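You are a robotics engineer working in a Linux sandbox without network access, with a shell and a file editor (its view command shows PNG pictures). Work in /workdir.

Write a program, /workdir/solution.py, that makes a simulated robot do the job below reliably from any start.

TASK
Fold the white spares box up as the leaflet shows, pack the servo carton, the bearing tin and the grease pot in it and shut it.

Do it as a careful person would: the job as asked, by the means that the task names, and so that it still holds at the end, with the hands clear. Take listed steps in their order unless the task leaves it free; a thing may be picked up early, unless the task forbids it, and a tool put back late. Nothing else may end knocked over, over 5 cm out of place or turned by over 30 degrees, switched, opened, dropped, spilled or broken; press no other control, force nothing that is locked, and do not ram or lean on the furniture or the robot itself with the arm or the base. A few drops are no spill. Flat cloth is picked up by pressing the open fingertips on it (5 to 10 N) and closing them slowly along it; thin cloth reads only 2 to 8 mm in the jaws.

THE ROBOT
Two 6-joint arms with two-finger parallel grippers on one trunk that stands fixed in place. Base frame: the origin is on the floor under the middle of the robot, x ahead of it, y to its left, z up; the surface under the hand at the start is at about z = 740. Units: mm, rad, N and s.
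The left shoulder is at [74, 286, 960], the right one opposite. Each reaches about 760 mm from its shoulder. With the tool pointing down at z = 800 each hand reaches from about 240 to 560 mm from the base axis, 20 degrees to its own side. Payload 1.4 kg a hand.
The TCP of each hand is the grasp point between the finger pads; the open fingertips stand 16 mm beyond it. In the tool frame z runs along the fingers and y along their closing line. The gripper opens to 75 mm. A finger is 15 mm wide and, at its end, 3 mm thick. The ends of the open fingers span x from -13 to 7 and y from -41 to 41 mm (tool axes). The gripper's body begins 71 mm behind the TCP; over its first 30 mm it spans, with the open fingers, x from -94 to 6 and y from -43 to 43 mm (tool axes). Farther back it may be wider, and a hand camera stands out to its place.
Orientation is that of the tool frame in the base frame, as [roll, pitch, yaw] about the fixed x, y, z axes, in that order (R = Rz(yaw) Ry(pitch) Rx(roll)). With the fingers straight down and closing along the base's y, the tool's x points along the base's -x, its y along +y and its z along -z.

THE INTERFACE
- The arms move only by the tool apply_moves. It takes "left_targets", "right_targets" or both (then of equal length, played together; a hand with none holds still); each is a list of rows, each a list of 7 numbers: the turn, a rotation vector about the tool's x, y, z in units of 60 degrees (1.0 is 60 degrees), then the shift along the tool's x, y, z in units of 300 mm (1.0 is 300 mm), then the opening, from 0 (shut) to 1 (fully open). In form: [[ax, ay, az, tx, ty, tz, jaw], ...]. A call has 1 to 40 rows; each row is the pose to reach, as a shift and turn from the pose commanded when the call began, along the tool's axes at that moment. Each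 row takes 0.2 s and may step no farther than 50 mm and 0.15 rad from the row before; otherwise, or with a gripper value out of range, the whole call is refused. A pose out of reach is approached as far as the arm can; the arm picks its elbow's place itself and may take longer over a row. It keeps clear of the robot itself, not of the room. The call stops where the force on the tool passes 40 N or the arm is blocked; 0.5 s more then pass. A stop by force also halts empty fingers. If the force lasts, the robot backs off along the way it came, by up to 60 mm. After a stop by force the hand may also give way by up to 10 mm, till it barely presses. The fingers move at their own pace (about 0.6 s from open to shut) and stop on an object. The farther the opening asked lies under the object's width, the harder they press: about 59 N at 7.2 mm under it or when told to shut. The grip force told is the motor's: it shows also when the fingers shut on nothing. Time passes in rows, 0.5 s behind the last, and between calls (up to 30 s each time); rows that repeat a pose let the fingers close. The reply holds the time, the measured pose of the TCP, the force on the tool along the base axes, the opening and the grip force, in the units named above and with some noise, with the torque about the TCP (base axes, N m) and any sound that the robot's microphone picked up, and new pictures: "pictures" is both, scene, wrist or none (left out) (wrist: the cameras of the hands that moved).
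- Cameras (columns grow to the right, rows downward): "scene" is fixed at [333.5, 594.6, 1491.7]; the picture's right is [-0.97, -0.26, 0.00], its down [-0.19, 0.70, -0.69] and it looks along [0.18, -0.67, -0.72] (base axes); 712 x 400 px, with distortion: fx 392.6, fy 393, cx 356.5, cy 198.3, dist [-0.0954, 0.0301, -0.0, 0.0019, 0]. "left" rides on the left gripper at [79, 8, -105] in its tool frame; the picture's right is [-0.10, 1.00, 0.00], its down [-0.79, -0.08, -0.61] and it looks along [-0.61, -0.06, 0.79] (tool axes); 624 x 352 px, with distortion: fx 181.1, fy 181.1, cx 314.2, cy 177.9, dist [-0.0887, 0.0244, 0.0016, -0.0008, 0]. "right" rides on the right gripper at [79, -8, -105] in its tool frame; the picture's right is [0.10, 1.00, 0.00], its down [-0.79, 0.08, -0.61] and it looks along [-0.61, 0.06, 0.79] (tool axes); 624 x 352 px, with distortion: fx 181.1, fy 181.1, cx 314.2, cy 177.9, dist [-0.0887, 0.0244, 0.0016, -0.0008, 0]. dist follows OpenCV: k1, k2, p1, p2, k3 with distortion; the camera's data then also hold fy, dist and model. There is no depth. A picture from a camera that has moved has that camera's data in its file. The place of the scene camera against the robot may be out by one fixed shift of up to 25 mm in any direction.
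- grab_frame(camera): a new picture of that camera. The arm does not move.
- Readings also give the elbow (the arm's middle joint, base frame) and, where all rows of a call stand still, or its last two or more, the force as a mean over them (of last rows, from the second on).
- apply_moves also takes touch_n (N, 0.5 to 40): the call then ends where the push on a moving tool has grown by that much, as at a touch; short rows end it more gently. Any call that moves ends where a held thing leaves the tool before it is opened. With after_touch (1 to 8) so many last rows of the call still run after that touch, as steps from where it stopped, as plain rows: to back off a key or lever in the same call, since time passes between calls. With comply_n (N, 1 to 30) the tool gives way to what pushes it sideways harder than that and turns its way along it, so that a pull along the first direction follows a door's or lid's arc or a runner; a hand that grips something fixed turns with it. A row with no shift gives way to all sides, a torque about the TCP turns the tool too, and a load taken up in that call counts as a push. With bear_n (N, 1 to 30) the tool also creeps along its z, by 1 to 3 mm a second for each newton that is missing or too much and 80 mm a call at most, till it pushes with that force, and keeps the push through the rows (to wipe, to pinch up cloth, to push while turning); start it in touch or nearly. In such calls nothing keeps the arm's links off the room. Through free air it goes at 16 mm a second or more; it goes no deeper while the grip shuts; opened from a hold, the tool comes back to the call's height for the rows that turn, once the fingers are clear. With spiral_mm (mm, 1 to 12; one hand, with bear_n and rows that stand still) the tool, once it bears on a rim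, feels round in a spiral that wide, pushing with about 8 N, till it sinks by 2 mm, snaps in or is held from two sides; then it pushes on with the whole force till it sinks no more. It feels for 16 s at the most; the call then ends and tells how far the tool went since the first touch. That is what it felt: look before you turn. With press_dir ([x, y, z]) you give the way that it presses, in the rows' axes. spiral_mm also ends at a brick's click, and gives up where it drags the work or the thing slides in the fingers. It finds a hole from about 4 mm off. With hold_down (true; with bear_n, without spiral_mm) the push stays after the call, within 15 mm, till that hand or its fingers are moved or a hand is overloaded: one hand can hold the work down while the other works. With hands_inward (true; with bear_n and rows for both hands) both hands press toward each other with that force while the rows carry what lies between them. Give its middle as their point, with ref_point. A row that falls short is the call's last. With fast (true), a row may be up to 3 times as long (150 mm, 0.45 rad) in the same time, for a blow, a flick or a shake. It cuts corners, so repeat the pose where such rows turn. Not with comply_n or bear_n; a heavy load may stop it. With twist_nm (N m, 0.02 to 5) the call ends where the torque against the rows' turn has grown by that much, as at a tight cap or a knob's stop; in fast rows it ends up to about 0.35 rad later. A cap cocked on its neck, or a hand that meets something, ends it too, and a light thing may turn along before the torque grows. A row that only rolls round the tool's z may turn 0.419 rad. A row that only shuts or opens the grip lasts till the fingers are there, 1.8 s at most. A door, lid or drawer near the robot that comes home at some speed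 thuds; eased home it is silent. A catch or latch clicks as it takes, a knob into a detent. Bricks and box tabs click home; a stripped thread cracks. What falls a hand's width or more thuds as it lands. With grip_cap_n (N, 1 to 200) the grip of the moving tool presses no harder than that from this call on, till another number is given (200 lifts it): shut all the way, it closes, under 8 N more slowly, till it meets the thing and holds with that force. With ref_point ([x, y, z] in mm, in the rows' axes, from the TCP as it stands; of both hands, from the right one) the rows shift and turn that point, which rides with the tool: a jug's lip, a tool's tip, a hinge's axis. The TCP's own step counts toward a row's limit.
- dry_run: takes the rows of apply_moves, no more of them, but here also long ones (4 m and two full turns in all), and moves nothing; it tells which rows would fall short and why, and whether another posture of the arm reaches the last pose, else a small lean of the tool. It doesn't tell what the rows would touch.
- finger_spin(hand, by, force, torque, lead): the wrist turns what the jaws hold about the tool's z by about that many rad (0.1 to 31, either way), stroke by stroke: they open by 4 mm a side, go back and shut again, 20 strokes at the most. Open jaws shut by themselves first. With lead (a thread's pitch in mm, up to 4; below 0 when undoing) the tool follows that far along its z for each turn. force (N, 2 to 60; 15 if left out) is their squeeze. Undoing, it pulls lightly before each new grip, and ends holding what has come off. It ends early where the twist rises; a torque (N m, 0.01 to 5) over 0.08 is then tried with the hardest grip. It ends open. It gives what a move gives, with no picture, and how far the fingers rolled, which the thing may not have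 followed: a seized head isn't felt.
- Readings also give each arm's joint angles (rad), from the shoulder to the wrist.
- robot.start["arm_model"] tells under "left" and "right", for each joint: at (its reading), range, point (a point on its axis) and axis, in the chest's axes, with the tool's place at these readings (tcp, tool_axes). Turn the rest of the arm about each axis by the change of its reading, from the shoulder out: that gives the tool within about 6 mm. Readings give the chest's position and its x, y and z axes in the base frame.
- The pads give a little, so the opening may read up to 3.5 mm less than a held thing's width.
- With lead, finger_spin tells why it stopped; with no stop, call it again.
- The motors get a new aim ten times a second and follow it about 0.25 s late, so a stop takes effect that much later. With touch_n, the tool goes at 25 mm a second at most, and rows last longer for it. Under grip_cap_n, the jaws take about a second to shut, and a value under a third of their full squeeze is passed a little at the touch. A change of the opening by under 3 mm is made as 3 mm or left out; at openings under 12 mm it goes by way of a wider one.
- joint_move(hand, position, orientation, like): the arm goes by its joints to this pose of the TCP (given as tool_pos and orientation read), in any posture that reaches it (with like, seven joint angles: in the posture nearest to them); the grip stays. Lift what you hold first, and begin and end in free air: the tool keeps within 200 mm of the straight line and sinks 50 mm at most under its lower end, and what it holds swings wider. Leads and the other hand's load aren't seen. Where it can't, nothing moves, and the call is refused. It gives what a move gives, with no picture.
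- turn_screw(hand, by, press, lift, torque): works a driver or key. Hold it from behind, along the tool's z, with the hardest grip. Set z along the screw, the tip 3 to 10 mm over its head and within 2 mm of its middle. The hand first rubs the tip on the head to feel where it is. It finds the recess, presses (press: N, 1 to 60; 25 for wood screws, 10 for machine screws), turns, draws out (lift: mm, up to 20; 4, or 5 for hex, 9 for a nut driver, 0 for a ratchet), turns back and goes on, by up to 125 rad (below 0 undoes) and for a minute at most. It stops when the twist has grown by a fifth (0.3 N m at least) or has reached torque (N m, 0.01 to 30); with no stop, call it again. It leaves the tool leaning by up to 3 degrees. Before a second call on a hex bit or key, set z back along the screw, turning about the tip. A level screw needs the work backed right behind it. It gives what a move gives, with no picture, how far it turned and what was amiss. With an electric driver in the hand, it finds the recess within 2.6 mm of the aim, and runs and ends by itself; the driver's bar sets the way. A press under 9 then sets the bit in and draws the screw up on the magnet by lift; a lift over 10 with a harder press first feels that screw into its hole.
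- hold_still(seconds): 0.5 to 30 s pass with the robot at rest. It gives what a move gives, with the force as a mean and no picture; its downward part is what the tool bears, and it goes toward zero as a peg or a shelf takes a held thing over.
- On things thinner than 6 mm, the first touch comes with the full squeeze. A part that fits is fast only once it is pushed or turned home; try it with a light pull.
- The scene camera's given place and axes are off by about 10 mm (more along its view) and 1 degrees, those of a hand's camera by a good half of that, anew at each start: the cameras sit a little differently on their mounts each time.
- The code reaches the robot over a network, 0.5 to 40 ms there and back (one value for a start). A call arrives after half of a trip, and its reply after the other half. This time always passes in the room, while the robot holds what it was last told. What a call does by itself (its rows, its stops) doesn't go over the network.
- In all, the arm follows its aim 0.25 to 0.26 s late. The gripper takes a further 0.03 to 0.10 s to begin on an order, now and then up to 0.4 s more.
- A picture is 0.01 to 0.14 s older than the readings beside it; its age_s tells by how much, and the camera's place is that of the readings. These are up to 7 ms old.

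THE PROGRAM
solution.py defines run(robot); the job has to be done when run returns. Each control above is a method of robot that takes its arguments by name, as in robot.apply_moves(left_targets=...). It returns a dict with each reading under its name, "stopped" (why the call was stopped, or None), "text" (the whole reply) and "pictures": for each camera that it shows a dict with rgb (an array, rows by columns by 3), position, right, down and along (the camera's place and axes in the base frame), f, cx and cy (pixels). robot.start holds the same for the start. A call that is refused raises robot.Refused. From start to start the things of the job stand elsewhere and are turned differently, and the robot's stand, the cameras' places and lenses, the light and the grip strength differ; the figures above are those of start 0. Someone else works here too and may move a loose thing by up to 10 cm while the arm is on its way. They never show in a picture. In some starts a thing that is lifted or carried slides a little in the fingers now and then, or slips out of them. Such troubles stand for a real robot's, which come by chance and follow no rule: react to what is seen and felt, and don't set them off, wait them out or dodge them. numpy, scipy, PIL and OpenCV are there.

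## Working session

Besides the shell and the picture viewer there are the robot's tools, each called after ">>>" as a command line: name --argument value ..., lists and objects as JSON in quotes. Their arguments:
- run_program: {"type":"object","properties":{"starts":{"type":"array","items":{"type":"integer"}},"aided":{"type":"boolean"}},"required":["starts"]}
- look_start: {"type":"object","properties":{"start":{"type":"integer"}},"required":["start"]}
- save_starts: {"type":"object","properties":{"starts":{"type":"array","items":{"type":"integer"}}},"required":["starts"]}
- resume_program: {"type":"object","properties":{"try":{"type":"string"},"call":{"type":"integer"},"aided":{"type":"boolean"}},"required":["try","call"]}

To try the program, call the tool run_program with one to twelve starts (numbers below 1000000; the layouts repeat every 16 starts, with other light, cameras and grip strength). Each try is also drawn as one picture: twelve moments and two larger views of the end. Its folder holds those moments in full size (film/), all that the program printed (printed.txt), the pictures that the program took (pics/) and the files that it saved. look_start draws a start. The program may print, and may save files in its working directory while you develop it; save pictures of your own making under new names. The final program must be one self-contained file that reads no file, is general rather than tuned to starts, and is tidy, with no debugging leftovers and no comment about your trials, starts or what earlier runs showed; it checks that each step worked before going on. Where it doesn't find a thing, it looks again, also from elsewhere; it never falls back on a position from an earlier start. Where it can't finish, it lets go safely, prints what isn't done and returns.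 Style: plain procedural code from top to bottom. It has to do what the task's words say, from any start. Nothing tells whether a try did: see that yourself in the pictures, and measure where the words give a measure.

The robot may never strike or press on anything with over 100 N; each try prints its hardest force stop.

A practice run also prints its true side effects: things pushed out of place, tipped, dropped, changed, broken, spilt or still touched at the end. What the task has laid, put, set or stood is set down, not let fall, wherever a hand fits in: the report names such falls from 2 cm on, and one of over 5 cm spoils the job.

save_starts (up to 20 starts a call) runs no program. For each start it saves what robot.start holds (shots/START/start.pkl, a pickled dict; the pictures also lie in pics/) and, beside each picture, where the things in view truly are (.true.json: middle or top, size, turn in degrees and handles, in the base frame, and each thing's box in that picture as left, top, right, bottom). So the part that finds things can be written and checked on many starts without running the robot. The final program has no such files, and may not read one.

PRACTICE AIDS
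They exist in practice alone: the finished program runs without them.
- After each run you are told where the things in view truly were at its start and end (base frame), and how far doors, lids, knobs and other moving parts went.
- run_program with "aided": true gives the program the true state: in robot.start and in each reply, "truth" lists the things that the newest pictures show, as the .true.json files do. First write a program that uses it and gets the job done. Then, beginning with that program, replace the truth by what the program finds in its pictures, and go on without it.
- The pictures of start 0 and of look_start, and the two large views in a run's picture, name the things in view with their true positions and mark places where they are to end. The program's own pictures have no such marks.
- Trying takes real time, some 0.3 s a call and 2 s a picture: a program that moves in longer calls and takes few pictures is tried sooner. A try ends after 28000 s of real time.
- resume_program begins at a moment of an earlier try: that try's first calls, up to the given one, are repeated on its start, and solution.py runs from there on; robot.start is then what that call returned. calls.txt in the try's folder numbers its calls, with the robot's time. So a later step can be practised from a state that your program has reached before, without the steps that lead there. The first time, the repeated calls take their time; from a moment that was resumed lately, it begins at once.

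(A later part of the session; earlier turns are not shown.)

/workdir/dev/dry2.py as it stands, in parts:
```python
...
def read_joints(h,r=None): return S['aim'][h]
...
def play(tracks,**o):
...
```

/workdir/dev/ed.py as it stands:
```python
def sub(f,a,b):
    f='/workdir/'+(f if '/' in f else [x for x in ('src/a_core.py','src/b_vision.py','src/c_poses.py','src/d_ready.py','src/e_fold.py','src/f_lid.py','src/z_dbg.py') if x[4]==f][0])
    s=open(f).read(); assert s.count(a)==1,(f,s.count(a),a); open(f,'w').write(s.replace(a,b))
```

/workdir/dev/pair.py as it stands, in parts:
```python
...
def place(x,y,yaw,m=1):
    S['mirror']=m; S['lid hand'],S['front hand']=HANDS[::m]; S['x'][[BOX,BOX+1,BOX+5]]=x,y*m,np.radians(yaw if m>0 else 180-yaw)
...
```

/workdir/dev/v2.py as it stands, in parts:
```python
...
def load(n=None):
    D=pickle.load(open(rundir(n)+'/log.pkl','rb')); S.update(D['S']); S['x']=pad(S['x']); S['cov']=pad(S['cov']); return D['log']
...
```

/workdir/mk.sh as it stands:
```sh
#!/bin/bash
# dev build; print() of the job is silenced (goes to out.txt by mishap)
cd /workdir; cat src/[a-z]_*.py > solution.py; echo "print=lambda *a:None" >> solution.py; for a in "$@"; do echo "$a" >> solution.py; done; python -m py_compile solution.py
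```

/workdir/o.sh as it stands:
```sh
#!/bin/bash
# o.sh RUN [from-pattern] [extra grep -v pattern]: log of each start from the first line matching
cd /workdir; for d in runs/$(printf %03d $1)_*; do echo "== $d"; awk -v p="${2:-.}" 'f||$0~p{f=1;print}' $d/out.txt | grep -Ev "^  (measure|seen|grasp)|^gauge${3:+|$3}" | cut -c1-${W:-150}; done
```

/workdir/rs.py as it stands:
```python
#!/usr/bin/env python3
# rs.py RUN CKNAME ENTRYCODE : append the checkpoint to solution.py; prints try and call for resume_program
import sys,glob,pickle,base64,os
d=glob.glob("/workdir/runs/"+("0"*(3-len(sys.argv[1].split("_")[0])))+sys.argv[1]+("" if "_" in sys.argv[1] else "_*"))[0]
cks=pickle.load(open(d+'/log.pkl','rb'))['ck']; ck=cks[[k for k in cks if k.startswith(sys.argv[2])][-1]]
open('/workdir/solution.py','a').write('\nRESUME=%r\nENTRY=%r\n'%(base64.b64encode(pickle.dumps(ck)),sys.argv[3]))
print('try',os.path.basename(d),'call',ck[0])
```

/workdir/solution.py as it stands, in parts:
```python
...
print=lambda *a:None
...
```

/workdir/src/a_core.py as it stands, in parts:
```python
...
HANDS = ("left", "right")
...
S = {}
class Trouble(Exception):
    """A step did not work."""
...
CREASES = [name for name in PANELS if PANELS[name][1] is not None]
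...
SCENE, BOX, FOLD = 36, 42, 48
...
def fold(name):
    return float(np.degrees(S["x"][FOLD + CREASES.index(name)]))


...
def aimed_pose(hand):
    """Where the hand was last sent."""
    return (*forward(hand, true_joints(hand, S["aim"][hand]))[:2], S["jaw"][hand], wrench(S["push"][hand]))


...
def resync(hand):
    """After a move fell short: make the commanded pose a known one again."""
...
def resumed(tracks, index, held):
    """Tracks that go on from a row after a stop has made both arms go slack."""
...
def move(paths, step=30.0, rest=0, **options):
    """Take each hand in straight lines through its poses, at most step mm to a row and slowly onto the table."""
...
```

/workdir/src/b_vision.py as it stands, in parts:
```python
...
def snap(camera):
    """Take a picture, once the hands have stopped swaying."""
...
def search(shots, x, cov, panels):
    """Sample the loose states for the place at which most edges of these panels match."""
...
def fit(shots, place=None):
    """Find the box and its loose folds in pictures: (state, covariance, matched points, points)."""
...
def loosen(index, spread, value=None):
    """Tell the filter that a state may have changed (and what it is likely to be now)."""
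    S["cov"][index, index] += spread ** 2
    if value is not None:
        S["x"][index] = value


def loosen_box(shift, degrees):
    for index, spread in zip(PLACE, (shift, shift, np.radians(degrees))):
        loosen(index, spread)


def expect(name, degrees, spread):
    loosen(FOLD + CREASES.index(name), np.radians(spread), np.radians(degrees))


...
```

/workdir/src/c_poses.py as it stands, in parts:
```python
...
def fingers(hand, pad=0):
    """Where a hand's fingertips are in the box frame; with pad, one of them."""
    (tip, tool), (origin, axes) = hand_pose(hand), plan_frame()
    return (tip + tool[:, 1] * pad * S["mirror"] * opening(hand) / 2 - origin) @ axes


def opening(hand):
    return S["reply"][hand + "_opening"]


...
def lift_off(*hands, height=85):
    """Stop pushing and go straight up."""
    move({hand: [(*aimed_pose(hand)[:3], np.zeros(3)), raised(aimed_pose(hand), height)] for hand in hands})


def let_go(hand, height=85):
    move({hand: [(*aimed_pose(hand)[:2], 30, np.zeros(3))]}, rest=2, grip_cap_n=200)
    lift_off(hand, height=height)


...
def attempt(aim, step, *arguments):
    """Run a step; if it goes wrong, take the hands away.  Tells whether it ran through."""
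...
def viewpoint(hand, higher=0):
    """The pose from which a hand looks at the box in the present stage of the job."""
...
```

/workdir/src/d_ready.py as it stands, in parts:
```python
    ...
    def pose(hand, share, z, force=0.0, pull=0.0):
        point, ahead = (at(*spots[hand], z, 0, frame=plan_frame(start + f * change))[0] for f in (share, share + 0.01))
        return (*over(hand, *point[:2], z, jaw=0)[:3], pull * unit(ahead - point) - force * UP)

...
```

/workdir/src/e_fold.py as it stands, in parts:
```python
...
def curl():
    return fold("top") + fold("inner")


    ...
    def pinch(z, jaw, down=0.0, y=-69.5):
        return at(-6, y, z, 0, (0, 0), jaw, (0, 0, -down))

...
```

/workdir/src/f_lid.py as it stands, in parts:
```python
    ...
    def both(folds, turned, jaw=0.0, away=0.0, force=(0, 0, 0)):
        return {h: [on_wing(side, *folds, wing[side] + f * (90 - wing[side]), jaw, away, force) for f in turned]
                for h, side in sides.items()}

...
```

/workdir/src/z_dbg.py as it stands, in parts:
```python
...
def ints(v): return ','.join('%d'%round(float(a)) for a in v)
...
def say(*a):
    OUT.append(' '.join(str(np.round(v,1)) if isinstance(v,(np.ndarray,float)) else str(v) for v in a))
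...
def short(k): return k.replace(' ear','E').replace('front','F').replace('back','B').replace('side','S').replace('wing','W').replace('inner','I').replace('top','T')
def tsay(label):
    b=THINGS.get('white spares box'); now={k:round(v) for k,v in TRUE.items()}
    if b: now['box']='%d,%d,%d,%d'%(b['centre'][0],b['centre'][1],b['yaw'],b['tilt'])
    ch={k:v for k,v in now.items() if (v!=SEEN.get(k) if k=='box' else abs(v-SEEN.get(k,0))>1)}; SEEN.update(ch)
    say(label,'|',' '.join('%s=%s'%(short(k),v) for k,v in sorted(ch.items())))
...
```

```bash
cd /workdir; sed -n 1598,1603p solution.py | cut -c1-150; tail -9 runs/062_start3/calls.txt | cut -c1-400; ls runs/062_start3; grep -l "can't take" runs/*/out.txt; cd dev; python - <<'E'
import pickle,numpy as np
np.set_printoptions(precision=2,suppress=True)
D=pickle.load(open('/workdir/runs/062_start3/log.pkl','rb'))
for e in [e for e in D['log'] if e['kind']=='move'][-7:]:
    r=e['reply']; print({k:(np.round(v,3).tolist() if isinstance(v,list) else v) for k,v in r.items() if (k.startswith('left') and 'elbow' not in k and 'joint' not in k) or k in('clock','stopped')})
E
```

```text
    move({hand: [pinch(11, 0, 16)]}, rest=2)
    tsay("  %s j%.1f g%.0f" % (ints(fingers(hand)), opening(hand), S["reply"][hand + "_grip_force"]))  #D
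    move({hand: [pinch(11, 0, 6)]})
    move({hand: [pinch(11, 26, 6)]}, rest=2, grip_cap_n=200)
    tsay("  %s j%.1f g%.0f" % (ints(fingers(hand)), opening(hand), S["reply"][hand + "_grip_force"]))  #D
    lift_off(hand, height=75)
346 568.8 s apply_moves
347 571.6 s apply_moves
348 572.8 s apply_moves
349 574.1 s apply_moves
350 574.9 s joint_move
351 575.9 s hold_still
352 575.9 s grab_frame
353 577.0 s hold_still
354 577.0 s grab_frame
calls.txt
film
film.png
log.pkl
out.txt
pics
printed.txt
solution.py
runs/062_start3/out.txt
{'stopped': None, 'clock': 564.6, 'left_tool_pos': [395.0, 7.7, 779.9], 'left_orientation': [-2.986, 0.045, 2.788], 'left_force': [0.0, 1.7, 4.1], 'left_torque': [0.01, 0.02, -0.01], 'left_opening': 27.7, 'left_grip_force': 1.9}
{'stopped': None, 'clock': 565.7, 'left_tool_pos': [395.1, 8.5, 777.8], 'left_orientation': [-3.072, 0.042, 2.787], 'left_force': [-1.4, 2.6, 4.1], 'left_torque': [-0.07, -0.01, -0.02], 'left_opening': 25.1, 'left_grip_force': 2.0}
{'stopped': None, 'clock': 566.5, 'left_tool_pos': [397.3, 10.9, 776.6], 'left_orientation': [-3.073, 0.046, 2.786], 'left_force': [0.1, -1.7, 2.4], 'left_torque': [0.02, 0.01, -0.03], 'left_opening': 25.1, 'left_grip_force': 1.2}
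{'stopped': None, 'clock': 568.8, 'left_tool_pos': [399.2, 13.6, 776.8], 'left_orientation': [-3.065, 0.044, 2.786], 'left_force': [2.0, -1.5, 4.0], 'left_mean force': [0.13, -0.1, 3.75], 'left_torque': [0.11, 0.05, -0.08], 'left_opening': 8.7, 'left_grip_force': 41.6}
{'stopped': None, 'clock': 571.6, 'left_tool_pos': [398.1, 14.3, 773.1], 'left_orientation': [-3.068, 0.042, 2.785], 'left_force': [1.1, -0.9, 19.4], 'left_mean force': [1.76, -1.93, 19.48], 'left_torque': [0.11, 0.11, -0.01], 'left_opening': 8.7, 'left_grip_force': 41.3}
{'stopped': None, 'clock': 572.8, 'left_tool_pos': [398.2, 13.2, 775.5], 'left_orientation': [-3.072, 0.045, 2.784], 'left_force': [3.5, -2.4, 10.1], 'left_torque': [0.17, 0.36, 0.0], 'left_opening': 8.7, 'left_grip_force': 41.7}
{'stopped': None, 'clock': 574.1, 'left_tool_pos': [398.0, 12.9, 777.5], 'left_orientation': [-3.066, 0.046, 2.783], 'left_force': [1.5, -1.7, 0.2], 'left_mean force': [-0.68, 0.61, 0.44], 'left_torque': [-0.02, 0.0, -0.01], 'left_opening': 25.5, 'left_grip_force': 0.0, 'left hand out of reach, approached as far as the arm can': "row 1 (row 1: the arm can't take that pose from this posture; short by 0.0 mm and 0.052 rad)"}
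```

```bash
cd /workdir/dev; python - <<'E'
import pickle,numpy as np
np.set_printoptions(precision=0,suppress=True,linewidth=200)
for r in ('054_start3','060_start3','049_start0'):
    D=pickle.load(open('/workdir/runs/%s/log.pkl'%r,'rb'))
    print(r); last=None
    for e in D['log']:
        if e['kind']=='snap' and 'reply' in e and 'aim' in e:
            try: s=' '.join(str(1000*(np.array(e['shot']['joints'][h])-e['aim'][h])) for h in('left','right'))
            except Exception as x: continue
            if e.get('tag')!=last: print(e.get('tag'),s)
            last=e.get('tag')
E
```

```text
054_start3
find [-2. -1.  3.  5.  4. -4.] [  3.   7. -14.  -1.   2.   2.]
clear [ 4. -1.  6.  0.  1. 10.] [-3.  5.  2.  1.  0. -7.]
drag [ 4.  4. -5. -1. -4. 14.] [-1. -2. -2.  9.  2. -3.]
fold up side wall 1 [ 9.  2.  2. -8. -1.  9.] [ 4. -0.  4.  2.  4.  4.]
slide the box back [-3. -1.  9. -2. -4. -1.] [ 2. -3.  3. 11.  1.  5.]
fold up side wall -1 [ -4.   4.  -1.  -1. -12.  -1.] [ 7.  5. -4.  1.  2.  2.]
lift the edge of the front [-3.  4. -4.  1. -7. -4.] [ 4.  1.  6. -9.  5.  5.]
fold in the ears 1 [ 1.  0.  6. -4. -7. -3.] [-1. -2. -2.  5. -2. -0.]
fold in the ears -1 [ 1. -3. -1. -4. -9.  2.] [ 1. -3. -5. 10. -1.  1.]
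raise the front [-5. -6.  3. -3. -7. -5.] [  7.   3. -10.  12.   2.   9.]
roll the front over [-7. 10. -6.  0.  1. -2.] [-2. -7.  3.  6. -2.  0.]
exc [-7. -1.  7. -3.  3. -2.] [-5. -6.  2.  6. -1. -6.]
060_start3
crease the top of the front [-7. -5. 10. -1. -6. -8.] [-1. -8. 10. -2. -3. -0.]
roll the front over [  9. -14. -19.  13. -43.   3.] [ 1. -7.  2.  9. -3.  5.]
049_start0
```

```bash
cd /workdir/dev; python - <<'E'
from ed import sub
sub('a','''            slipped = re.search(r"row (\\d+).*left the tool", reply["stopped"] or "")
            if not slipped or not slips:
                raise Trouble("a move ended early: %s" % (reply["stopped"] or short[0]))
            return play(resumed(tracks, first + int(slipped[1]) - 1, held), slips - 1)
''','''            slipped = re.search(r"row (\\d+).*left the tool", reply["stopped"] or "")
            slight = not reply["stopped"] and max(map(float, re.findall(r"short by ([\\d.]+) mm", str(short))), default=9) < 3
            if not (slipped or slight) or not slips:
                raise Trouble("a move ended early: %s" % (reply["stopped"] or short[0]))
            return play(resumed(tracks, first + (int(slipped[1]) if slipped else 40) - 1, held), slips - 1)
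''')
sub('a','parts={}, adrift=set(),','parts={}, rival=None, adrift=set(),')
sub('c','''def let_go(hand, height=85):
    move({hand: [(*aimed_pose(hand)[:2], 30, np.zeros(3))]}, rest=2, grip_cap_n=200)
''','''def let_go(hand, height=85):
    move({hand: [(*aimed_pose(hand)[:3], np.zeros(3))]})
    move({hand: [(*aimed_pose(hand)[:2], 30, np.zeros(3))]}, rest=2, grip_cap_n=200)
''')
sub('c','''def observe():
    """Take both hands back and find how the box lies and is folded; look from farther off if it is not there."""
    loosen_box(3, 1.5)
    for higher in (0, 90, 40):
        if not attempt("look at the box", travel, {hand: [viewpoint(hand, higher)] for hand in HANDS}):
            continue
        shots = [snap(camera) for camera in HANDS + ("scene",) * (higher > 0)]
        found = fit(shots)
''','''def may_spring_back():
    """Keep what is expected so far as a rival to what will be expected next."""
    S["rival"] = S["x"].copy(), S["cov"].copy()


def weigh_rival(shots):
    """The fit of the pictures; where there are two beliefs, the one that they bear out better is kept."""
    trials = []
    for S["x"], S["cov"] in [(S["x"], S["cov"])] + [S["rival"]] * bool(S["rival"]):
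        loosen_box(3, 1.5)
        trials.append((fit(shots), S["x"], S["cov"]))
    if S["rival"]: say("  rivals", [t[0][2:] for t in trials])  #D
    found, S["x"], S["cov"] = max(trials, key=lambda trial: trial[0][2] - 0.4 * trial[0][3])
    S["rival"] = None
    return found


def observe():
    """Take both hands back and find how the box lies and is folded; look from farther off if it is not there."""
    for higher in (0, 90, 40):
        if not attempt("look at the box", travel, {hand: [viewpoint(hand, higher)] for hand in HANDS}):
            continue
        shots = [snap(camera) for camera in HANDS + ("scene",) * (higher > 0)]
        for hand in HANDS:
            if np.abs(read_joints(hand) - S["aim"][hand]).max() > 0.04:
                say("  DESYNC", hand)  #D
                resync(hand)
        found = weigh_rival(shots)
''')
sub('e','''    move({hand: [pinch(11, 0, 16)]}, rest=2)
    tsay("  %s j%.1f g%.0f" % (ints(fingers(hand)), opening(hand), S["reply"][hand + "_grip_force"]))  #D
    move({hand: [pinch(11, 0, 6)]})
    move({hand: [pinch(11, 26, 6)]}, rest=2, grip_cap_n=200)
    tsay("  %s j%.1f g%.0f" % (ints(fingers(hand)), opening(hand), S["reply"][hand + "_grip_force"]))  #D
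    lift_off(hand, height=75)
''','''    move({hand: [pinch(11, 0, 16)]}, rest=2)
    tsay("  %s j%.1f g%.0f" % (ints(fingers(hand)), opening(hand), S["reply"][hand + "_grip_force"]))  #D
    let_go(hand)
    may_spring_back()
''')
sub('e','''    for name, degrees in (("front", 90), ("top", 76), ("inner", 103)):
        expect(name, degrees, 0)
''','''    for name, degrees in (("front", 90), ("top", 76), ("inner", 103)):
        know(name, degrees)
''')
sub('e','max(b, bend + 5), 23','max(b, bend + 2), 23')
sub('e','''    move({hand: [pose(wall, first)]}, rest=4, grip_cap_n=30)
''','''    move({hand: [pose(wall, first)]}, rest=4, grip_cap_n=30)
    if not 1 < opening(hand) < 10:
        raise Trouble("the fingers did not get the inner wall")
''')
sub('f','fold("top") > 30, crease_top','fold("top") > 30 and curl() > 48, crease_top')
sub('b','''def expect(name, degrees, spread):
    loosen(FOLD + CREASES.index(name), np.radians(spread), np.radians(degrees))
''','''def expect(name, degrees, spread):
    loosen(FOLD + CREASES.index(name), np.radians(spread), np.radians(degrees))


def know(name, degrees, spread=2):
    """Tell the filter a fold that other panels hold in place."""
    index = FOLD + CREASES.index(name)
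    S["cov"][index], S["cov"][:, index] = 0, 0
    expect(name, degrees, spread)
''')
sub('f','''    for name, degrees in (("back", 90), ("lid", 52), ("wing-", 88), ("wing+", 88)):
        expect(name, degrees, 0)
''','''    may_spring_back()
    for name, degrees, spread in (("back", 90, 4), ("lid", 52, 12), ("wing-", 88, 2), ("wing+", 88, 2)):
        know(name, degrees, spread)
''')
sub('f','''    move(both((91, 54), (1,), 14), rest=2, grip_cap_n=200)''','''    move(both((91, 54), (1,)))
    move(both((91, 54), (1,), 14), rest=2, grip_cap_n=200)''')
sub('z',"S.update(st); ","S['rival']=None; S.update(st); ")
E
cat ../src/d_ready.py
```

```text
# --------------------------------------------------------------- getting ready

def measure(shot):
    """Learn a camera's and its arm's errors from a picture of the flat blank."""
    fresh = shot["camera"] not in S["white"]
    tips = find_fingertips(shot) if fresh and shot["camera"] != "scene" else None
    if tips is not None:
        fit_mount(shot, tips)
    for searching in (True,) if fresh else (False, True):
        prior, cov = belief()
        start = prior.copy()
        if searching:
            start[PLACE] = find_box(shot, range(-44, 45, 4) if S["white"] else range(-180, 180, 4))
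        if searching and (not fresh or np.abs(start - prior)[PLACE].max() > 55):
            prior[PLACE] = start[PLACE]
            cov[PLACE, PLACE] += np.square([60, 60, 0.3])
        x, cov, matches, points = refine([shot], start, prior, cov, (24, 16, 10, 6, 4, 3, 3))
        note("fit", None, x=x); say("  measure", shot["camera"][0], searching, tips is not None, matches, points, ints(x[PLACE] * (1, 1, 57.3)))  #D
        if matches > max(60, 0.55 * points):
            S["x"], S["cov"] = x, cov
            if fresh:
                learn_white(shot)
            return True
    return False


def find_blank(robot):
    """Find the flat blank in the scene camera's picture, and plan where to work on it."""
    shot = develop(dict(robot.start["pictures"]["scene"], camera="scene", jaws={hand: opening(hand) for hand in HANDS},
                        joints={hand: read_joints(hand) for hand in HANDS}))
    for hand in HANDS:
        resync(hand)
    if not measure(shot):
        park(*HANDS)
        shot = snap("scene")
        if not measure(shot):
            raise Trouble("the flat box was not found")
    S["mirror"] = 1 if np.cos(S["x"][BOX + 5]) > 0 else -1
    S["hands"], S["stage"] = HANDS[::S["mirror"]], "body"
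    nearest, farthest = blank_points(S["x"][PLACE])[:, 0].min(), free_depth(shot)
    depth = np.clip(nearest + 100, 385, 400)
    S["blank place"] = table_place(min(depth, farthest - 178), 30, 20)
    S["body place"] = table_place(min(396, farthest - 143), 30, 20)
    S["lid place"] = table_place(min(depth, farthest - 140), -60, 0)
    S["shut place"] = table_place(min(420, farthest - 105), -10, -80)
    say("plan", ints(vec(nearest, farthest)), [ints(S[k + " place"] * (1, 1, 57.3)) for k in ("blank", "body", "lid", "shut")])  #D


def blank_points(place):
    """Points all over the flat blank, lying at a place."""
    points = np.vstack([EDGE_PLACE, corners((-45, 0, 45), range(-140, 260, 40), (0,))])
    return (points @ rot(UP * place[2]).T)[:, :2] + place[:2]


def meet_blank():
    """Let both hand cameras find the blank."""
    for higher in (30, 80, 130):
        middle = blank_points(S["x"][PLACE]).mean(0)
        travel({hand: [over(hand, max(middle[0], 350), middle[1] + 150 * SIDE[hand], 130 + higher)] for hand in HANDS})
        if all([measure(shot) for shot in [snap(hand) for hand in HANDS]]):
            return
    raise Trouble("the hand cameras do not find the flat box")


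def survey(views):
    """Look at the flat blank from some sides, to learn where the hands truly are."""
    for hand, other in (HANDS, HANDS[::-1]):
        park(other)
        for x, y, z, turn, lean in views:
            side, (box_x, box_y) = SIDE[hand], S["x"][PLACE[:2]]
            travel({hand: [over(hand, max(box_x, 350) + x, box_y + y * side, z, turn * side, (0, lean * side))]})
            measure(snap(hand))


def drag_blank(goal):
    """Slide the blank to a place with a fingertip of each hand on it."""
    start, change, spots = S["x"][PLACE], way_to(goal), {}
    for hand, y in zip(S["hands"], (200, -155)):
        middle = at(0, y, 0, 0, frame=plan_frame(start + change / 2))[0]
        spots[hand] = (np.clip(400 - middle[0], -55, 55), y)

    def pose(hand, share, z, force=0.0, pull=0.0):
        point, ahead = (at(*spots[hand], z, 0, frame=plan_frame(start + f * change))[0] for f in (share, share + 0.01))
        return (*over(hand, *point[:2], z, jaw=0)[:3], pull * unit(ahead - point) - force * UP)

    travel({hand: [pose(hand, 0, 60)] for hand in HANDS})
    move({hand: [pose(hand, 0, CARD - 2), pose(hand, 0, CARD - 2, 6)] for hand in HANDS}, rest=1)
    move({hand: [pose(hand, f, CARD - 2, 6, 3.5) for f in (0.03, 0.25, 0.5, 0.75, 1)] for hand in HANDS}, step=14, rest=1)
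    lift_off(*HANDS, height=60)
    S["x"][PLACE] = start + change
    loosen_box(12, 4)


def settle_blank():
    """Bring the blank to its place, and finish measuring the arms there."""
    for _ in range(5):
        if lies_at(S["blank place"], 14, 4):
            survey([(-10, 0, 150, 0, 0), (40, 20, 70, 40, 0), (-20, -50, 70, -50, -15), (20, 40, 90, 70, -20)])
        if lies_at(S["blank place"], 18, 5):
            S["cov"][:BOX], S["cov"][:, :BOX] = 0, 0
            S["cov"][range(BOX), range(BOX)] = 1e-10
            return
        attempt("slide the flat box", drag_blank, S["blank place"])
        meet_blank()
    raise Trouble("could not move the flat box to where the hands reach it")


# -------------------------------------------------------------- the three parts

def find_parts(names):
    """Look over the table with the right hand until these parts are found."""
    missing = list(names)
    for x, y in ((420, -230), (340, -140), (480, -320), (480, -110), (330, -330), (400, 20)):
        travel({"right": [over("right", x, y, 195)]})
        shot = snap("right")
        for name in list(missing):
            found = find_part(shot, name)
            if found is not None:
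                S["parts"][name] = found[0]
                missing.remove(name)
                spotted(name, found)  #D
        if not missing:
            return
    raise Trouble("the %s was not found" % missing[0])


def inside(name, margin=0.0):
    """Whether a part lies on the box's floor, clear of where the wings and the flap go."""
    origin, axes = plan_frame()
    x, y, _ = ((part_corners(name, S["parts"][name]) - origin) @ axes).T
    return np.abs(x).max() < 81 + margin and -54 - margin < y.min() and y.max() < 68 + margin


def grasp_for(name):
    """The pose round a part that comes easily to the arm and keeps clear of the chest and of other things."""
    x, y, yaw = S["parts"][name]
    length, width = PARTS[name][:2]
    ahead, boxed = bearing("right", vec(x, y))[0], S["stage"] == "turned" and inside(name, 25)
    others = np.vstack([part_corners(other, place) for other, place in S["parts"].items() if other != name])[:, :2]
    if S["stage"] == "turned":
        origin, axes = plan_frame()
        walls = EDGE_PLACE[EDGE_PANEL == 0] * vec(1, 0.95, 1) @ axes.T + origin
        others = np.vstack([others, walls[:, :2]])
    turns = np.arange(-90, 91, 15) if length == width else (np.degrees(yaw) - ahead + 90) % 180 - vec(270, 90, -90)
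    options = []
    for turn in turns[np.abs(turns) < 104]:
        for lean in (-10, 0, 12, 24)[:2 if x > 330 else 4]:
            pose = reachable("right", over("right", x, y, 4 + CARD * boxed, turn, -lean * way2(ahead + turn), width + (14 if boxed else 22)))
            q = joints_for("right", pose, home_joints("right", pose[0]))
            solid = np.vstack(arm_parts("right", q, pose[2])[:5])
            chest = np.maximum(solid[:, 0] - 160, solid[:, 2] - 872).min()
            spots = (pose[0] + corners((5, -8, -20, -40)[:3 + boxed], (-pose[2] / 2 - 3, pose[2] / 2 + 3), (0,)) @ pose[1].T)[:, :2]
            room = np.linalg.norm(spots[:, None] - others, axis=2).min()
            cost = abs(turn) / 90 + lean / 30 + 12 * abs(pose[1][2, 1]) + max(28 - chest, 0) / 3 + max(12 - room, 0) / 2
            options.append((cost, pose))
    return min(options, key=lambda option: option[0])[1]


def carry_part(name, point, heading, height):
    """Pick a part up, carry it just high enough and set it down at a point."""
    hand, width = "right", PARTS[name][1]
    past_lid = [over(hand, S["x"][BOX], S["x"][BOX + 1] - 170, height + 40)] * (S["stage"] == "turned" and not inside(name, 25))
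    if past_lid:
        travel({hand: past_lid})
    for _ in range(4):
        before = S["parts"][name]
        travel({hand: [raised(grasp_for(name), 115, JAW), raised(grasp_for(name), 75, JAW)]})
        found = find_part(snap(hand), name)
        if found is None:
            find_parts([name])
            continue
        S["parts"][name] = found[0]
        spotted(name, found)  #D
        if np.hypot(*(found[0] - before)[:2]) < 15:
            break
    tip, tool, jaw, _ = grasp = grasp_for(name)
    move({hand: [raised(grasp, 58), (tip, tool, jaw, -1.5 * UP)]}, step=20)
    move({hand: [(tip, tool, 0, -UP)]}, rest=5, grip_cap_n=30)
    low, held = hand_pose(hand)[0][2] - TABLE, opening(hand)
    say("  grasp", name, held, low, ints(hand_pose(hand)[0] - tip))  #D
    if abs(held - width + 1) > 5:
        raise Trouble("the fingers did not get the " + name)
    goal = (point + UP * low, about("z", heading - np.degrees(np.arctan2(-tool[1, 0], -tool[0, 0]))) @ tool, 0, -3 * UP)
    origin = (vec(*tip[:2], TABLE + low), tool, 0, -3 * UP)
    way = [origin] + [(pose[0], *goal[1:]) for pose in past_lid if point[1] > pose[0][1]] + [goal]
    for way in (way, way[::-1]):
        move({hand: [raised(pose, low + height) for pose in way[:1] + way + way[-1:]] + way[-1:]}, step=25, rest=1, slips=0)
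        if opening(hand) < held - 6:
            raise Trouble("the %s slipped out" % name)
        if hand_pose(hand)[0][2] < way[-1][0][2] + 10:
            break
    move({hand: [(*way[-1][:2], held + 11, -UP)]}, rest=2, grip_cap_n=200)
    lift_off(hand, height=height + 30)
    if way[-1] is origin:
        raise Trouble("something lay where the %s was to go" % name)
    S["parts"][name] = vec(*point[:2], np.radians(heading))


def needed_room():
    """Points of the table that the box will pass over."""
    stops = [S["x"][PLACE], S["blank place"], S["lid place"]] if S["stage"] == "body" else [S["x"][PLACE]]
    places = [a + f * way_to(b, a) for a, b in zip(stops, stops[1:]) for f in np.linspace(0, 1, 7)]
    body = [S[key][:2] + radius * way2(angle) for key in ("lid place", "shut place")
            for angle in range(0, 360, 10) for radius in (40, 90, 130)]
    return np.vstack([blank_points(place) for place in places + [S["shut place"]]] + [body])


def well_placed(point, room, margin):
    reach = bearing("right", point)[1]
    return point[0] > 320 - margin and reach < 485 + margin and np.linalg.norm(room - point[:2], axis=1).min() > 72 - margin


def put_aside(name):
    """Move a part to the nearest spot that the box will not cover and that the hand reaches well."""
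    room, here = needed_room(), S["parts"][name][:2]
    others = np.array([place[:2] for other, place in S["parts"].items() if other != name])
    spots = [spot[:2] for spot in corners(range(330, 580, 10), range(-385, -150, 10), (0,))
             if well_placed(spot, room, 0) and np.linalg.norm(others - spot[:2], axis=1).min() > 76]
    if not spots:
        raise Trouble("there is no free spot for the " + name)
    spot = min(spots, key=lambda spot: np.linalg.norm(spot - here))
    carry_part(name, vec(*spot, TABLE), bearing("right", spot)[0], 62 if S["stage"] == "turned" else 42)


def clear_table():
    """Move the parts out of the way of the folding."""
    park("left")
    for _ in range(7):
        find_parts(PARTS)
        room = needed_room()
        names = [name for name in PARTS if not well_placed(S["parts"][name], room, 12)]
        if not names:
            return
        for name in sorted(names, key=lambda name: S["parts"][name][1]):
            if not attempt("move the %s aside" % name, put_aside, name):
                break
    raise Trouble("could not move the parts out of the way")


def check_packing():
    """Look into the box, and then over the table for what is not in it."""
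    travel({"right": [at(15 * S["mirror"], 30, 150, 90 + 15 * S["mirror"], (0, 10), JAW)]})
    shot = snap("right")
    found = {name: find_part(shot, name) for name in PARTS}
    S["parts"].update({name: part[0] for name, part in found.items() if part is not None})
    [spotted(name, part) for name, part in found.items() if part is not None]  #D
    if None in found.values():
        find_parts([name for name in PARTS if found[name] is None])


def pack():
    park("left")
    check_packing()
    for name, x, y in (("grease pot", 0, -22), ("bearing tin", -42, 20), ("servo carton", 42, 20)):
        if not inside(name):
            if not inside(name, 25) and not well_placed(S["parts"][name], np.zeros((1, 2)), 25):
                put_aside(name)
            carry_part(name, at(x * S["mirror"], y, CARD, 0)[0], np.degrees(S["x"][BOX + 5]) + 90, 62)
    check_packing()
```

```bash
cd /workdir
./mk.sh "ONCE=True"; ./rs.py 60_start3 'crease' 'go("roll")'
```

```text
try 060_start3 call 323
```

>>> resume_program --try "060_start3" --call 323 --aided true

```text
start 3: the program did not end by itself; ended at 566 s after 23 calls; force stops 0; side effects: spares box front is still touched; spares box inner is still touched; picture: runs/063_start3/film.png
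truly, at the start (base frame, mm): white spares box middle [337.0, 188.0, 741.0], turned -174.0 degrees; servo carton middle [273.0, -190.0, 750.0], turned -175.0 degrees; white spares box inside top [337.0, 186.0, 743.0], turned -174.0 degrees; bearing tin middle [467.0, -204.0, 749.0], turned 70.0 degrees; grease pot middle [190.0, -85.0, 750.0], turned 11.0 degrees; white spares box lid flap middle [369.0, -94.0, 741.0], turned to 0.0 degrees (shut 90.0, open 0.0); white spares box right lid wing middle [253.0, -20.0, 741.0], turned to 0.0 degrees (shut 90.0, open 0.0); white spares box lid middle [358.0, -5.0, 741.0], turned to 0.0 degrees (shut 90.0, open 0.0); white spares box back wall middle [348.0, 89.0, 741.0], turned to -0.0 degrees (shut 90.0, open 0.0); white spares box right side middle [220.0, 175.0, 741.0], turned to 0.0 degrees (shut 90.0, open 0.0); white spares box right back ear middle [231.0, 76.0, 741.0], turned to 0.0 degrees (shut 90.0, open 0.0); white spares box front wall middle [325.0, 287.0, 741.0], turned to -0.0 degrees (shut 90.0, open 0.0); white spares box right front ear middle [209.0, 274.0, 741.0], turned to -0.0 degrees (shut 90.0, open 0.0); white spares box left side middle [453.0, 201.0, 741.0], turned to 0.0 degrees (shut 90.0, open 0.0); white spares box left lid wing middle [464.0, 4.0, 741.0], turned to 0.0 degrees (shut 90.0, open 0.0); white spares box wall top middle [322.0, 316.0, 741.0], turned to -0.0 degrees (shut 90.0, open 0.0)
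truly, at the end (base frame, mm): white spares box middle [399.0, -52.0, 742.0], turned 161.0 degrees; servo carton middle [405.0, -378.0, 750.0], turned 167.0 degrees; white spares box inside top [399.0, -53.0, 743.0], turned 161.0 degrees; bearing tin middle [531.0, -278.0, 749.0], turned 59.0 degrees; grease pot middle [469.0, -335.0, 750.0], turned 6.0 degrees; white spares box inner wall middle [420.0, 8.0, 770.0], turned to 92.7 degrees (shut 90.0, open 0.0); white spares box front wall middle [424.0, 19.0, 767.0], turned to 89.0 degrees (shut 90.0, open 0.0); white spares box wall top middle [423.0, 16.0, 793.0], turned to 76.8 degrees (shut 90.0, open 0.0); white spares box right front ear middle [364.0, 36.0, 768.0], turned to 89.5 degrees (shut 90.0, open 0.0); white spares box right back ear middle [315.0, -100.0, 768.0], turned to 84.3 degrees (shut 90.0, open 0.0); white spares box right side middle [313.0, -21.0, 767.0], turned to 88.7 degrees (shut 90.0, open 0.0); white spares box back wall middle [366.0, -146.0, 741.0], turned to 0.1 degrees (shut 90.0, open 0.0); white spares box left back ear middle [434.0, -145.0, 767.0], turned to 77.6 degrees (shut 90.0, open 0.0); white spares box left side middle [486.0, -82.0, 767.0], turned to 89.8 degrees (shut 90.0, open 0.0); white spares box lid middle [335.0, -235.0, 741.0], turned to -0.0 degrees (shut 90.0, open 0.0); white spares box right lid wing middle [234.0, -203.0, 742.0], turned to 0.3 degrees (shut 90.0, open 0.0)
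truly, parts that move: white spares box lid flap turns from 90 (shut) to 0 (open) degrees: 0 at the start, 0 to 0.1 on the way, 0.1 at the end; white spares box right lid wing turns from 90 (shut) to 0 (open) degrees: 0 at the start, 0 to 0.3 on the way, 0.3 at the end; white spares box lid turns from 90 (shut) to 0 (open) degrees: 0 at the start, -0.1 to 0 on the way, -0 at the end; white spares box back wall turns from 90 (shut) to 0 (open) degrees: -0 at the start, -0 to 0.1 on the way, 0.1 at the end; white spares box right side turns from 90 (shut) to 0 (open) degrees: 0 at the start, 0 to 89.9 on the way, 88.7 at the end; white spares box right back ear turns from 90 (shut) to 0 (open) degrees: 0 at the start, 0 to 84.7 on the way, 84.3 at the end; white spares box front wall turns from 90 (shut) to 0 (open) degrees: -0 at the start, -0 to 90.6 on the way, 89 at the end; white spares box right front ear turns from 90 (shut) to 0 (open) degrees: -0 at the start, -0 to 112 on the way, 89.5 at the end
```

```bash
cd /workdir; ./o.sh 63 | tail -n +12
```

```text
  miss 1,-2,-2 F0,2,-3 j29 | F=89 I=52 S+=90 T=95
  -5,-60,20 j25.8 g1 | box=399,-50,161,0 I=57
  -5,-64,18 j15.6 g41 | box=399,-52,161,0 I=89 T=79
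TROUBLE the inner wall did not close up to the front wall [('roll_front', 1628)] | 
END wall 69 cpu 1 clock 565 B=0 BE+=84 BE-=77 flap=0 F=89 FE+=89 FE-=89 I=92 lid=0 S+=88 S-=89 T=76 W+=0 W-=0
```

```bash
cd /workdir/dev; python - <<'E'
from ed import sub
sub('e','''    move({hand: [pinch(11, 26)]}, step=6)
    move({hand: [pinch(11, 0)]}, rest=4, grip_cap_n=45)
    tsay("  %s j%.1f g%.0f" % (ints(fingers(hand)), opening(hand), S["reply"][hand + "_grip_force"]))  #D
    if not 6 < opening(hand) < 13:
        raise Trouble("the inner wall did not close up to the front wall")
    move({hand: [pinch(11, 0, 16)]}, rest=2)
''','''    for _ in range(4):
        move({hand: [pinch(6, 26, 5), pinch(6, 26)]}, step=6, grip_cap_n=200)
        move({hand: [pinch(6, 0)]}, rest=3, grip_cap_n=45)
        tsay("  %s j%.1f g%.0f" % (ints(fingers(hand)), opening(hand), S["reply"][hand + "_grip_force"]))  #D
        if not 11 < opening(hand) < 22:
            break
        move({hand: [pinch(6, 26)]}, rest=1, grip_cap_n=200)
    if not 6 < opening(hand) < 11.5:
        raise Trouble("the inner wall did not close up to the front wall")
    move({hand: [pinch(6, 0, 14)]}, rest=2)
''')
E
cd ..; ./mk.sh "ONCE=True"; ./rs.py 60_start3 'crease' 'go("roll")'
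```

```text
try 060_start3 call 323
```

>>> resume_program --try "060_start3" --call 323 --aided true

```text
start 3: the program ran to its end; ended at 1022 s after 287 calls; force stops 0; side effects: none; picture: runs/064_start3/film.png
truly, at the start (base frame, mm): white spares box middle [337.0, 188.0, 741.0], turned -174.0 degrees; servo carton middle [273.0, -190.0, 750.0], turned -175.0 degrees; white spares box inside top [337.0, 186.0, 743.0], turned -174.0 degrees; bearing tin middle [467.0, -204.0, 749.0], turned 70.0 degrees; grease pot middle [190.0, -85.0, 750.0], turned 11.0 degrees; white spares box lid flap middle [369.0, -94.0, 741.0], turned to 0.0 degrees (shut 90.0, open 0.0); white spares box right lid wing middle [253.0, -20.0, 741.0], turned to 0.0 degrees (shut 90.0, open 0.0); white spares box lid middle [358.0, -5.0, 741.0], turned to 0.0 degrees (shut 90.0, open 0.0); white spares box back wall middle [348.0, 89.0, 741.0], turned to -0.0 degrees (shut 90.0, open 0.0); white spares box right side middle [220.0, 175.0, 741.0], turned to 0.0 degrees (shut 90.0, open 0.0); white spares box right back ear middle [231.0, 76.0, 741.0], turned to 0.0 degrees (shut 90.0, open 0.0); white spares box front wall middle [325.0, 287.0, 741.0], turned to -0.0 degrees (shut 90.0, open 0.0); white spares box right front ear middle [209.0, 274.0, 741.0], turned to -0.0 degrees (shut 90.0, open 0.0); white spares box left side middle [453.0, 201.0, 741.0], turned to 0.0 degrees (shut 90.0, open 0.0); white spares box left lid wing middle [464.0, 4.0, 741.0], turned to 0.0 degrees (shut 90.0, open 0.0); white spares box wall top middle [322.0, 316.0, 741.0], turned to -0.0 degrees (shut 90.0, open 0.0)
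truly, at the end (base frame, mm): white spares box left side middle [462.0, 101.0, 767.0], turned to 89.8 degrees (shut 90.0, open 0.0); white spares box left lid wing middle [464.0, 97.0, 769.0], turned to 87.9 degrees (shut 90.0, open 0.0); white spares box right side middle [429.0, -79.0, 767.0], turned to 89.8 degrees (shut 90.0, open 0.0); white spares box wall top middle [376.0, 24.0, 793.0], turned to 83.8 degrees (shut 90.0, open 0.0); white spares box front wall middle [373.0, 25.0, 767.0], turned to 89.5 degrees (shut 90.0, open 0.0); white spares box inner wall middle [380.0, 23.0, 768.0], turned to 95.3 degrees (shut 90.0, open 0.0); white spares box lid middle [450.0, 11.0, 789.0], turned to 92.6 degrees (shut 90.0, open 0.0); leaflet middle [644.0, 119.0, 873.0], turned -87.0 degrees; taped cardboard box middle [710.0, -320.0, 800.0], turned -94.0 degrees; white spares box back wall middle [518.0, -2.0, 767.0], turned to 90.6 degrees (shut 90.0, open 0.0)
truly, parts that move: white spares box lid flap turns from 90 (shut) to 0 (open) degrees: 0 at the start, 0 to 170.8 on the way, 101.5 at the end; white spares box right lid wing turns from 90 (shut) to 0 (open) degrees: 0 at the start, -1.3 to 88.5 on the way, 87.9 at the end; white spares box lid turns from 90 (shut) to 0 (open) degrees: 0 at the start, -0.1 to 92.6 on the way, 92.6 at the end; white spares box back wall turns from 90 (shut) to 0 (open) degrees: -0 at the start, -1 to 90.8 on the way, 90.6 at the end; white spares box right side turns from 90 (shut) to 0 (open) degrees: 0 at the start, 0 to 90.4 on the way, 89.8 at the end; white spares box right back ear turns from 90 (shut) to 0 (open) degrees: 0 at the start, 0 to 172 on the way, 93.9 at the end; white spares box front wall turns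 from 90 (shut) to 0 (open) degrees: -0 at the start, -0 to 90.5 on the way, 89.5 at the end; white spares box right front ear turns from 90 (shut) to 0 (open) degrees: -0 at the start, -0 to 111.9 on the way, 89.6 at the end
```

```bash
cd /workdir; ./o.sh 64 | tail -n +5
```

```text
  miss 2,-3,-1 F0,4,-1 j45 | F=89 FE+=108 FE-=90 S+=77 T=50
  miss 2,-3,-1 F0,3,-1 j45 | 
  miss 1,-3,-4 F0,2,-4 j49 | FE+=112 FE-=92 I=31 S+=81 T=53
  miss 1,-3,-4 F0,2,-4 j49 | 
  miss 3,-1,7 F1,2,-7 j46 | FE+=90 FE-=89 I=39 S+=88 T=80
  miss 3,-1,6 F0,1,-5 j47 | F=86
  miss 2,0,2 F0,0,-4 j41 | I=45 T=82
  miss 2,-2,1 F0,2,-4 j36 | F=88 I=51 S-=89 T=87
  miss 2,-2,-1 F0,2,-3 j28 | I=56 S+=90 T=93
  -6,-62,19 j26.2 g4 | box=401,-47,161,0 I=59
!! stopped stopped in row 4 (left hand): the held thing left the tool; the commanded pose is now the 
  -5,-70,8 j8.7 g40 | box=402,-48,161,0 F=90 I=105 T=76
  -5,-70,7 j8.7 g40 | 
  rivals [(625, 1022), (483, 958)]
OBS t580 625/1022 err -2,-2,0 T-3 | box=402,-47,161,0 I=102
CK roll the front over 355
!! heard click, click
  -9,-71,54 | I=98 T=81
  -9,-71,53 | 
  -10,-71,52 | I=93 T=86
OBS t596 678/1055 err -1,-1,0 T-13 I+8 | 
CK lock the tabs 365
  pressed -84,29,30 | BE+=172 box=401,-49,161,0
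  pressed 83,28,33 | BE+=100 BE-=172 box=403,-49,162,0
OBS t641 648/1037 err -2,0,0 T-13 I+8 | BE-=100
CK press the back ears in 384
OBS t656 654/1075 err -2,-2,0 T-13 I+7 | box=403,56,-180,0
CK slide the box over 396
  tilted | box=407,72,-180,8 I=95
  miss 1,4,-2 F0,-2,0 j0 | box=404,70,-180,0 lid=23
  miss 2,2,0 F0,-2,0 j0 | 
  let go | B=31 box=404,69,-180,0 lid=8
OBS t687 708/1064 err -3,-1,1 T-12 I+7 | B=29 box=404,61,-180,0 T=84
  tilted | box=404,60,-179,0
  miss 1,4,-4 F0,-2,0 j0 | lid=17
  miss -1,4,-1 F0,-1,0 j0 | 
  miss 2,-1,1 F0,-1,0 j0 | B=85
  let go | B=36 lid=9
OBS t719 695/1144 err -2,-1,0 T-12 I+7 | 
CK raise the back wall 434
OBS t745 645/1073 err -1,-1,0 T-13 I+7 | B=4 box=404,58,-179,0 lid=4
CK lay the lid down 450
  shut w65.7 in-21.3 F1,0,24 | box=404,55,-179,6 lid=2
  up w45.2 | box=404,57,-179,7 flap=40
OBS t765 651/1044 err -1,-2,0 T-14 I+8 | B=6 box=404,61,-179,0 flap=20 lid=4
  touch 42,2 off 0.6 | box=404,60,-179,8
  aim 37 m124 l0.0 got 37 35,15 | flap=38
  aim 55 m118 l0.0 got 52 27,24 | flap=54
  aim 70 m116 l0.3 got 66 18,29 | flap=68
  aim 84 m116 l0.2 got 77 10,29 | flap=78
  aim 95 m121 l0.1 got 94 -2,30 | flap=96
  aim 112 m117 l0.0 got 109 -9,28 | flap=111
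  aim 127 m115 l0.0 got 125 -16,25 | flap=127
  aim 143 m111 l0.0 got 139 -22,20 | flap=141
  aim 157 m111 l0.0 got 154 -26,14 | flap=155
  aim 170 m109 l0.0 got 169 -28,7 | flap=169
OBS t803 717/1177 err -1,-1,0 T-14 I+8 | box=404,61,-179,0 flap=100
CK fold the flap 487
  tilted | box=404,59,-179,0
  miss 2,7,-4 F0,-3,0 j0 | B=85 lid=17
  miss 0,6,-2 F0,-1,0 j0 | 
  miss 1,-5,3 F0,1,0 j0 | B=90
  miss -2,-2,2 F0,0,0 j0 | 
  miss 0,-4,3 F0,0,-1 j0 | box=404,59,-179,1 lid=28
  let go | B=43 box=404,59,-179,0 lid=10
OBS t838 635/1056 err -1,0,0 T-15 I+8 | 
CK raise the lid 508
OBS t859 747/1113 err -1,-2,0 T-14 I+8 | B=49 box=436,14,-100,0
CK turn the box 521
OBS t929 754/1115 err -1,-3,-1 T-14 I+8 | box=437,17,-99,0
CK pack the parts 563
  hooked | box=435,17,-99,0 lid=17 W+=2
  pinched j2.3 -4,-6,-3 | box=430,15,-102,0 flap=112 lid=19 W+=-1
  pinched j2.3 1,-1,-2 | B=87 box=431,15,-102,0 flap=101
  twisted | B=84 box=428,20,-104,0 flap=133 lid=21 W+=83 W-=92
  90,26 -2,-6,0 j2.3 1,1,2 j2.3 | box=427,20,-103,0 lid=28 W+=85
  92,36 -2,-4,1 j2.3 2,1,2 j2.3 | box=426,19,-102,0 lid=42
  93,43 -3,-2,1 j2.3 1,1,3 j2.3 | box=425,18,-102,0 lid=52 W+=87 W-=90
  92,50 -2,-3,2 j2.3 1,0,4 j2.3 | BE+=107 box=425,17,-102,0 lid=58
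  91,54 -2,-1,5 j2.3 0,3,6 j2.3 | BE+=112 box=429,16,-102,0 flap=129
  rivals [(854, 1272), (582, 1132)]
OBS t985 854/1272 err 0,-2,0 T-14 I+8 | BE+=100 box=434,17,-100,0 flap=101 W-=87
  150 -2,-9,-11 | B=86 box=444,12,-100,0 lid=74
  157 -3,-8,-11 | box=445,12,-100,0 lid=79
  165 -3,-8,-11 | B=88 lid=85
  172 -3,-11,-12 | B=91 lid=89
  178 -3,-11,-10 | lid=93
  pressed -2,-47,47 | box=446,11,-100,0
OBS t1019 835/1134 err -1,-2,0 lid-3 T-14 I+8 BE-+5 BE++3 | BE+=94 BE-=94
CK shut the lid 609
DONE | 
END wall 1021 cpu 37 clock 1022 B=90 BE+=93 BE-=93 flap=101 F=89 FE+=89 FE-=89 I=95 lid=92 S+=89 S-=89 T=83 W+=87 W-=87
```

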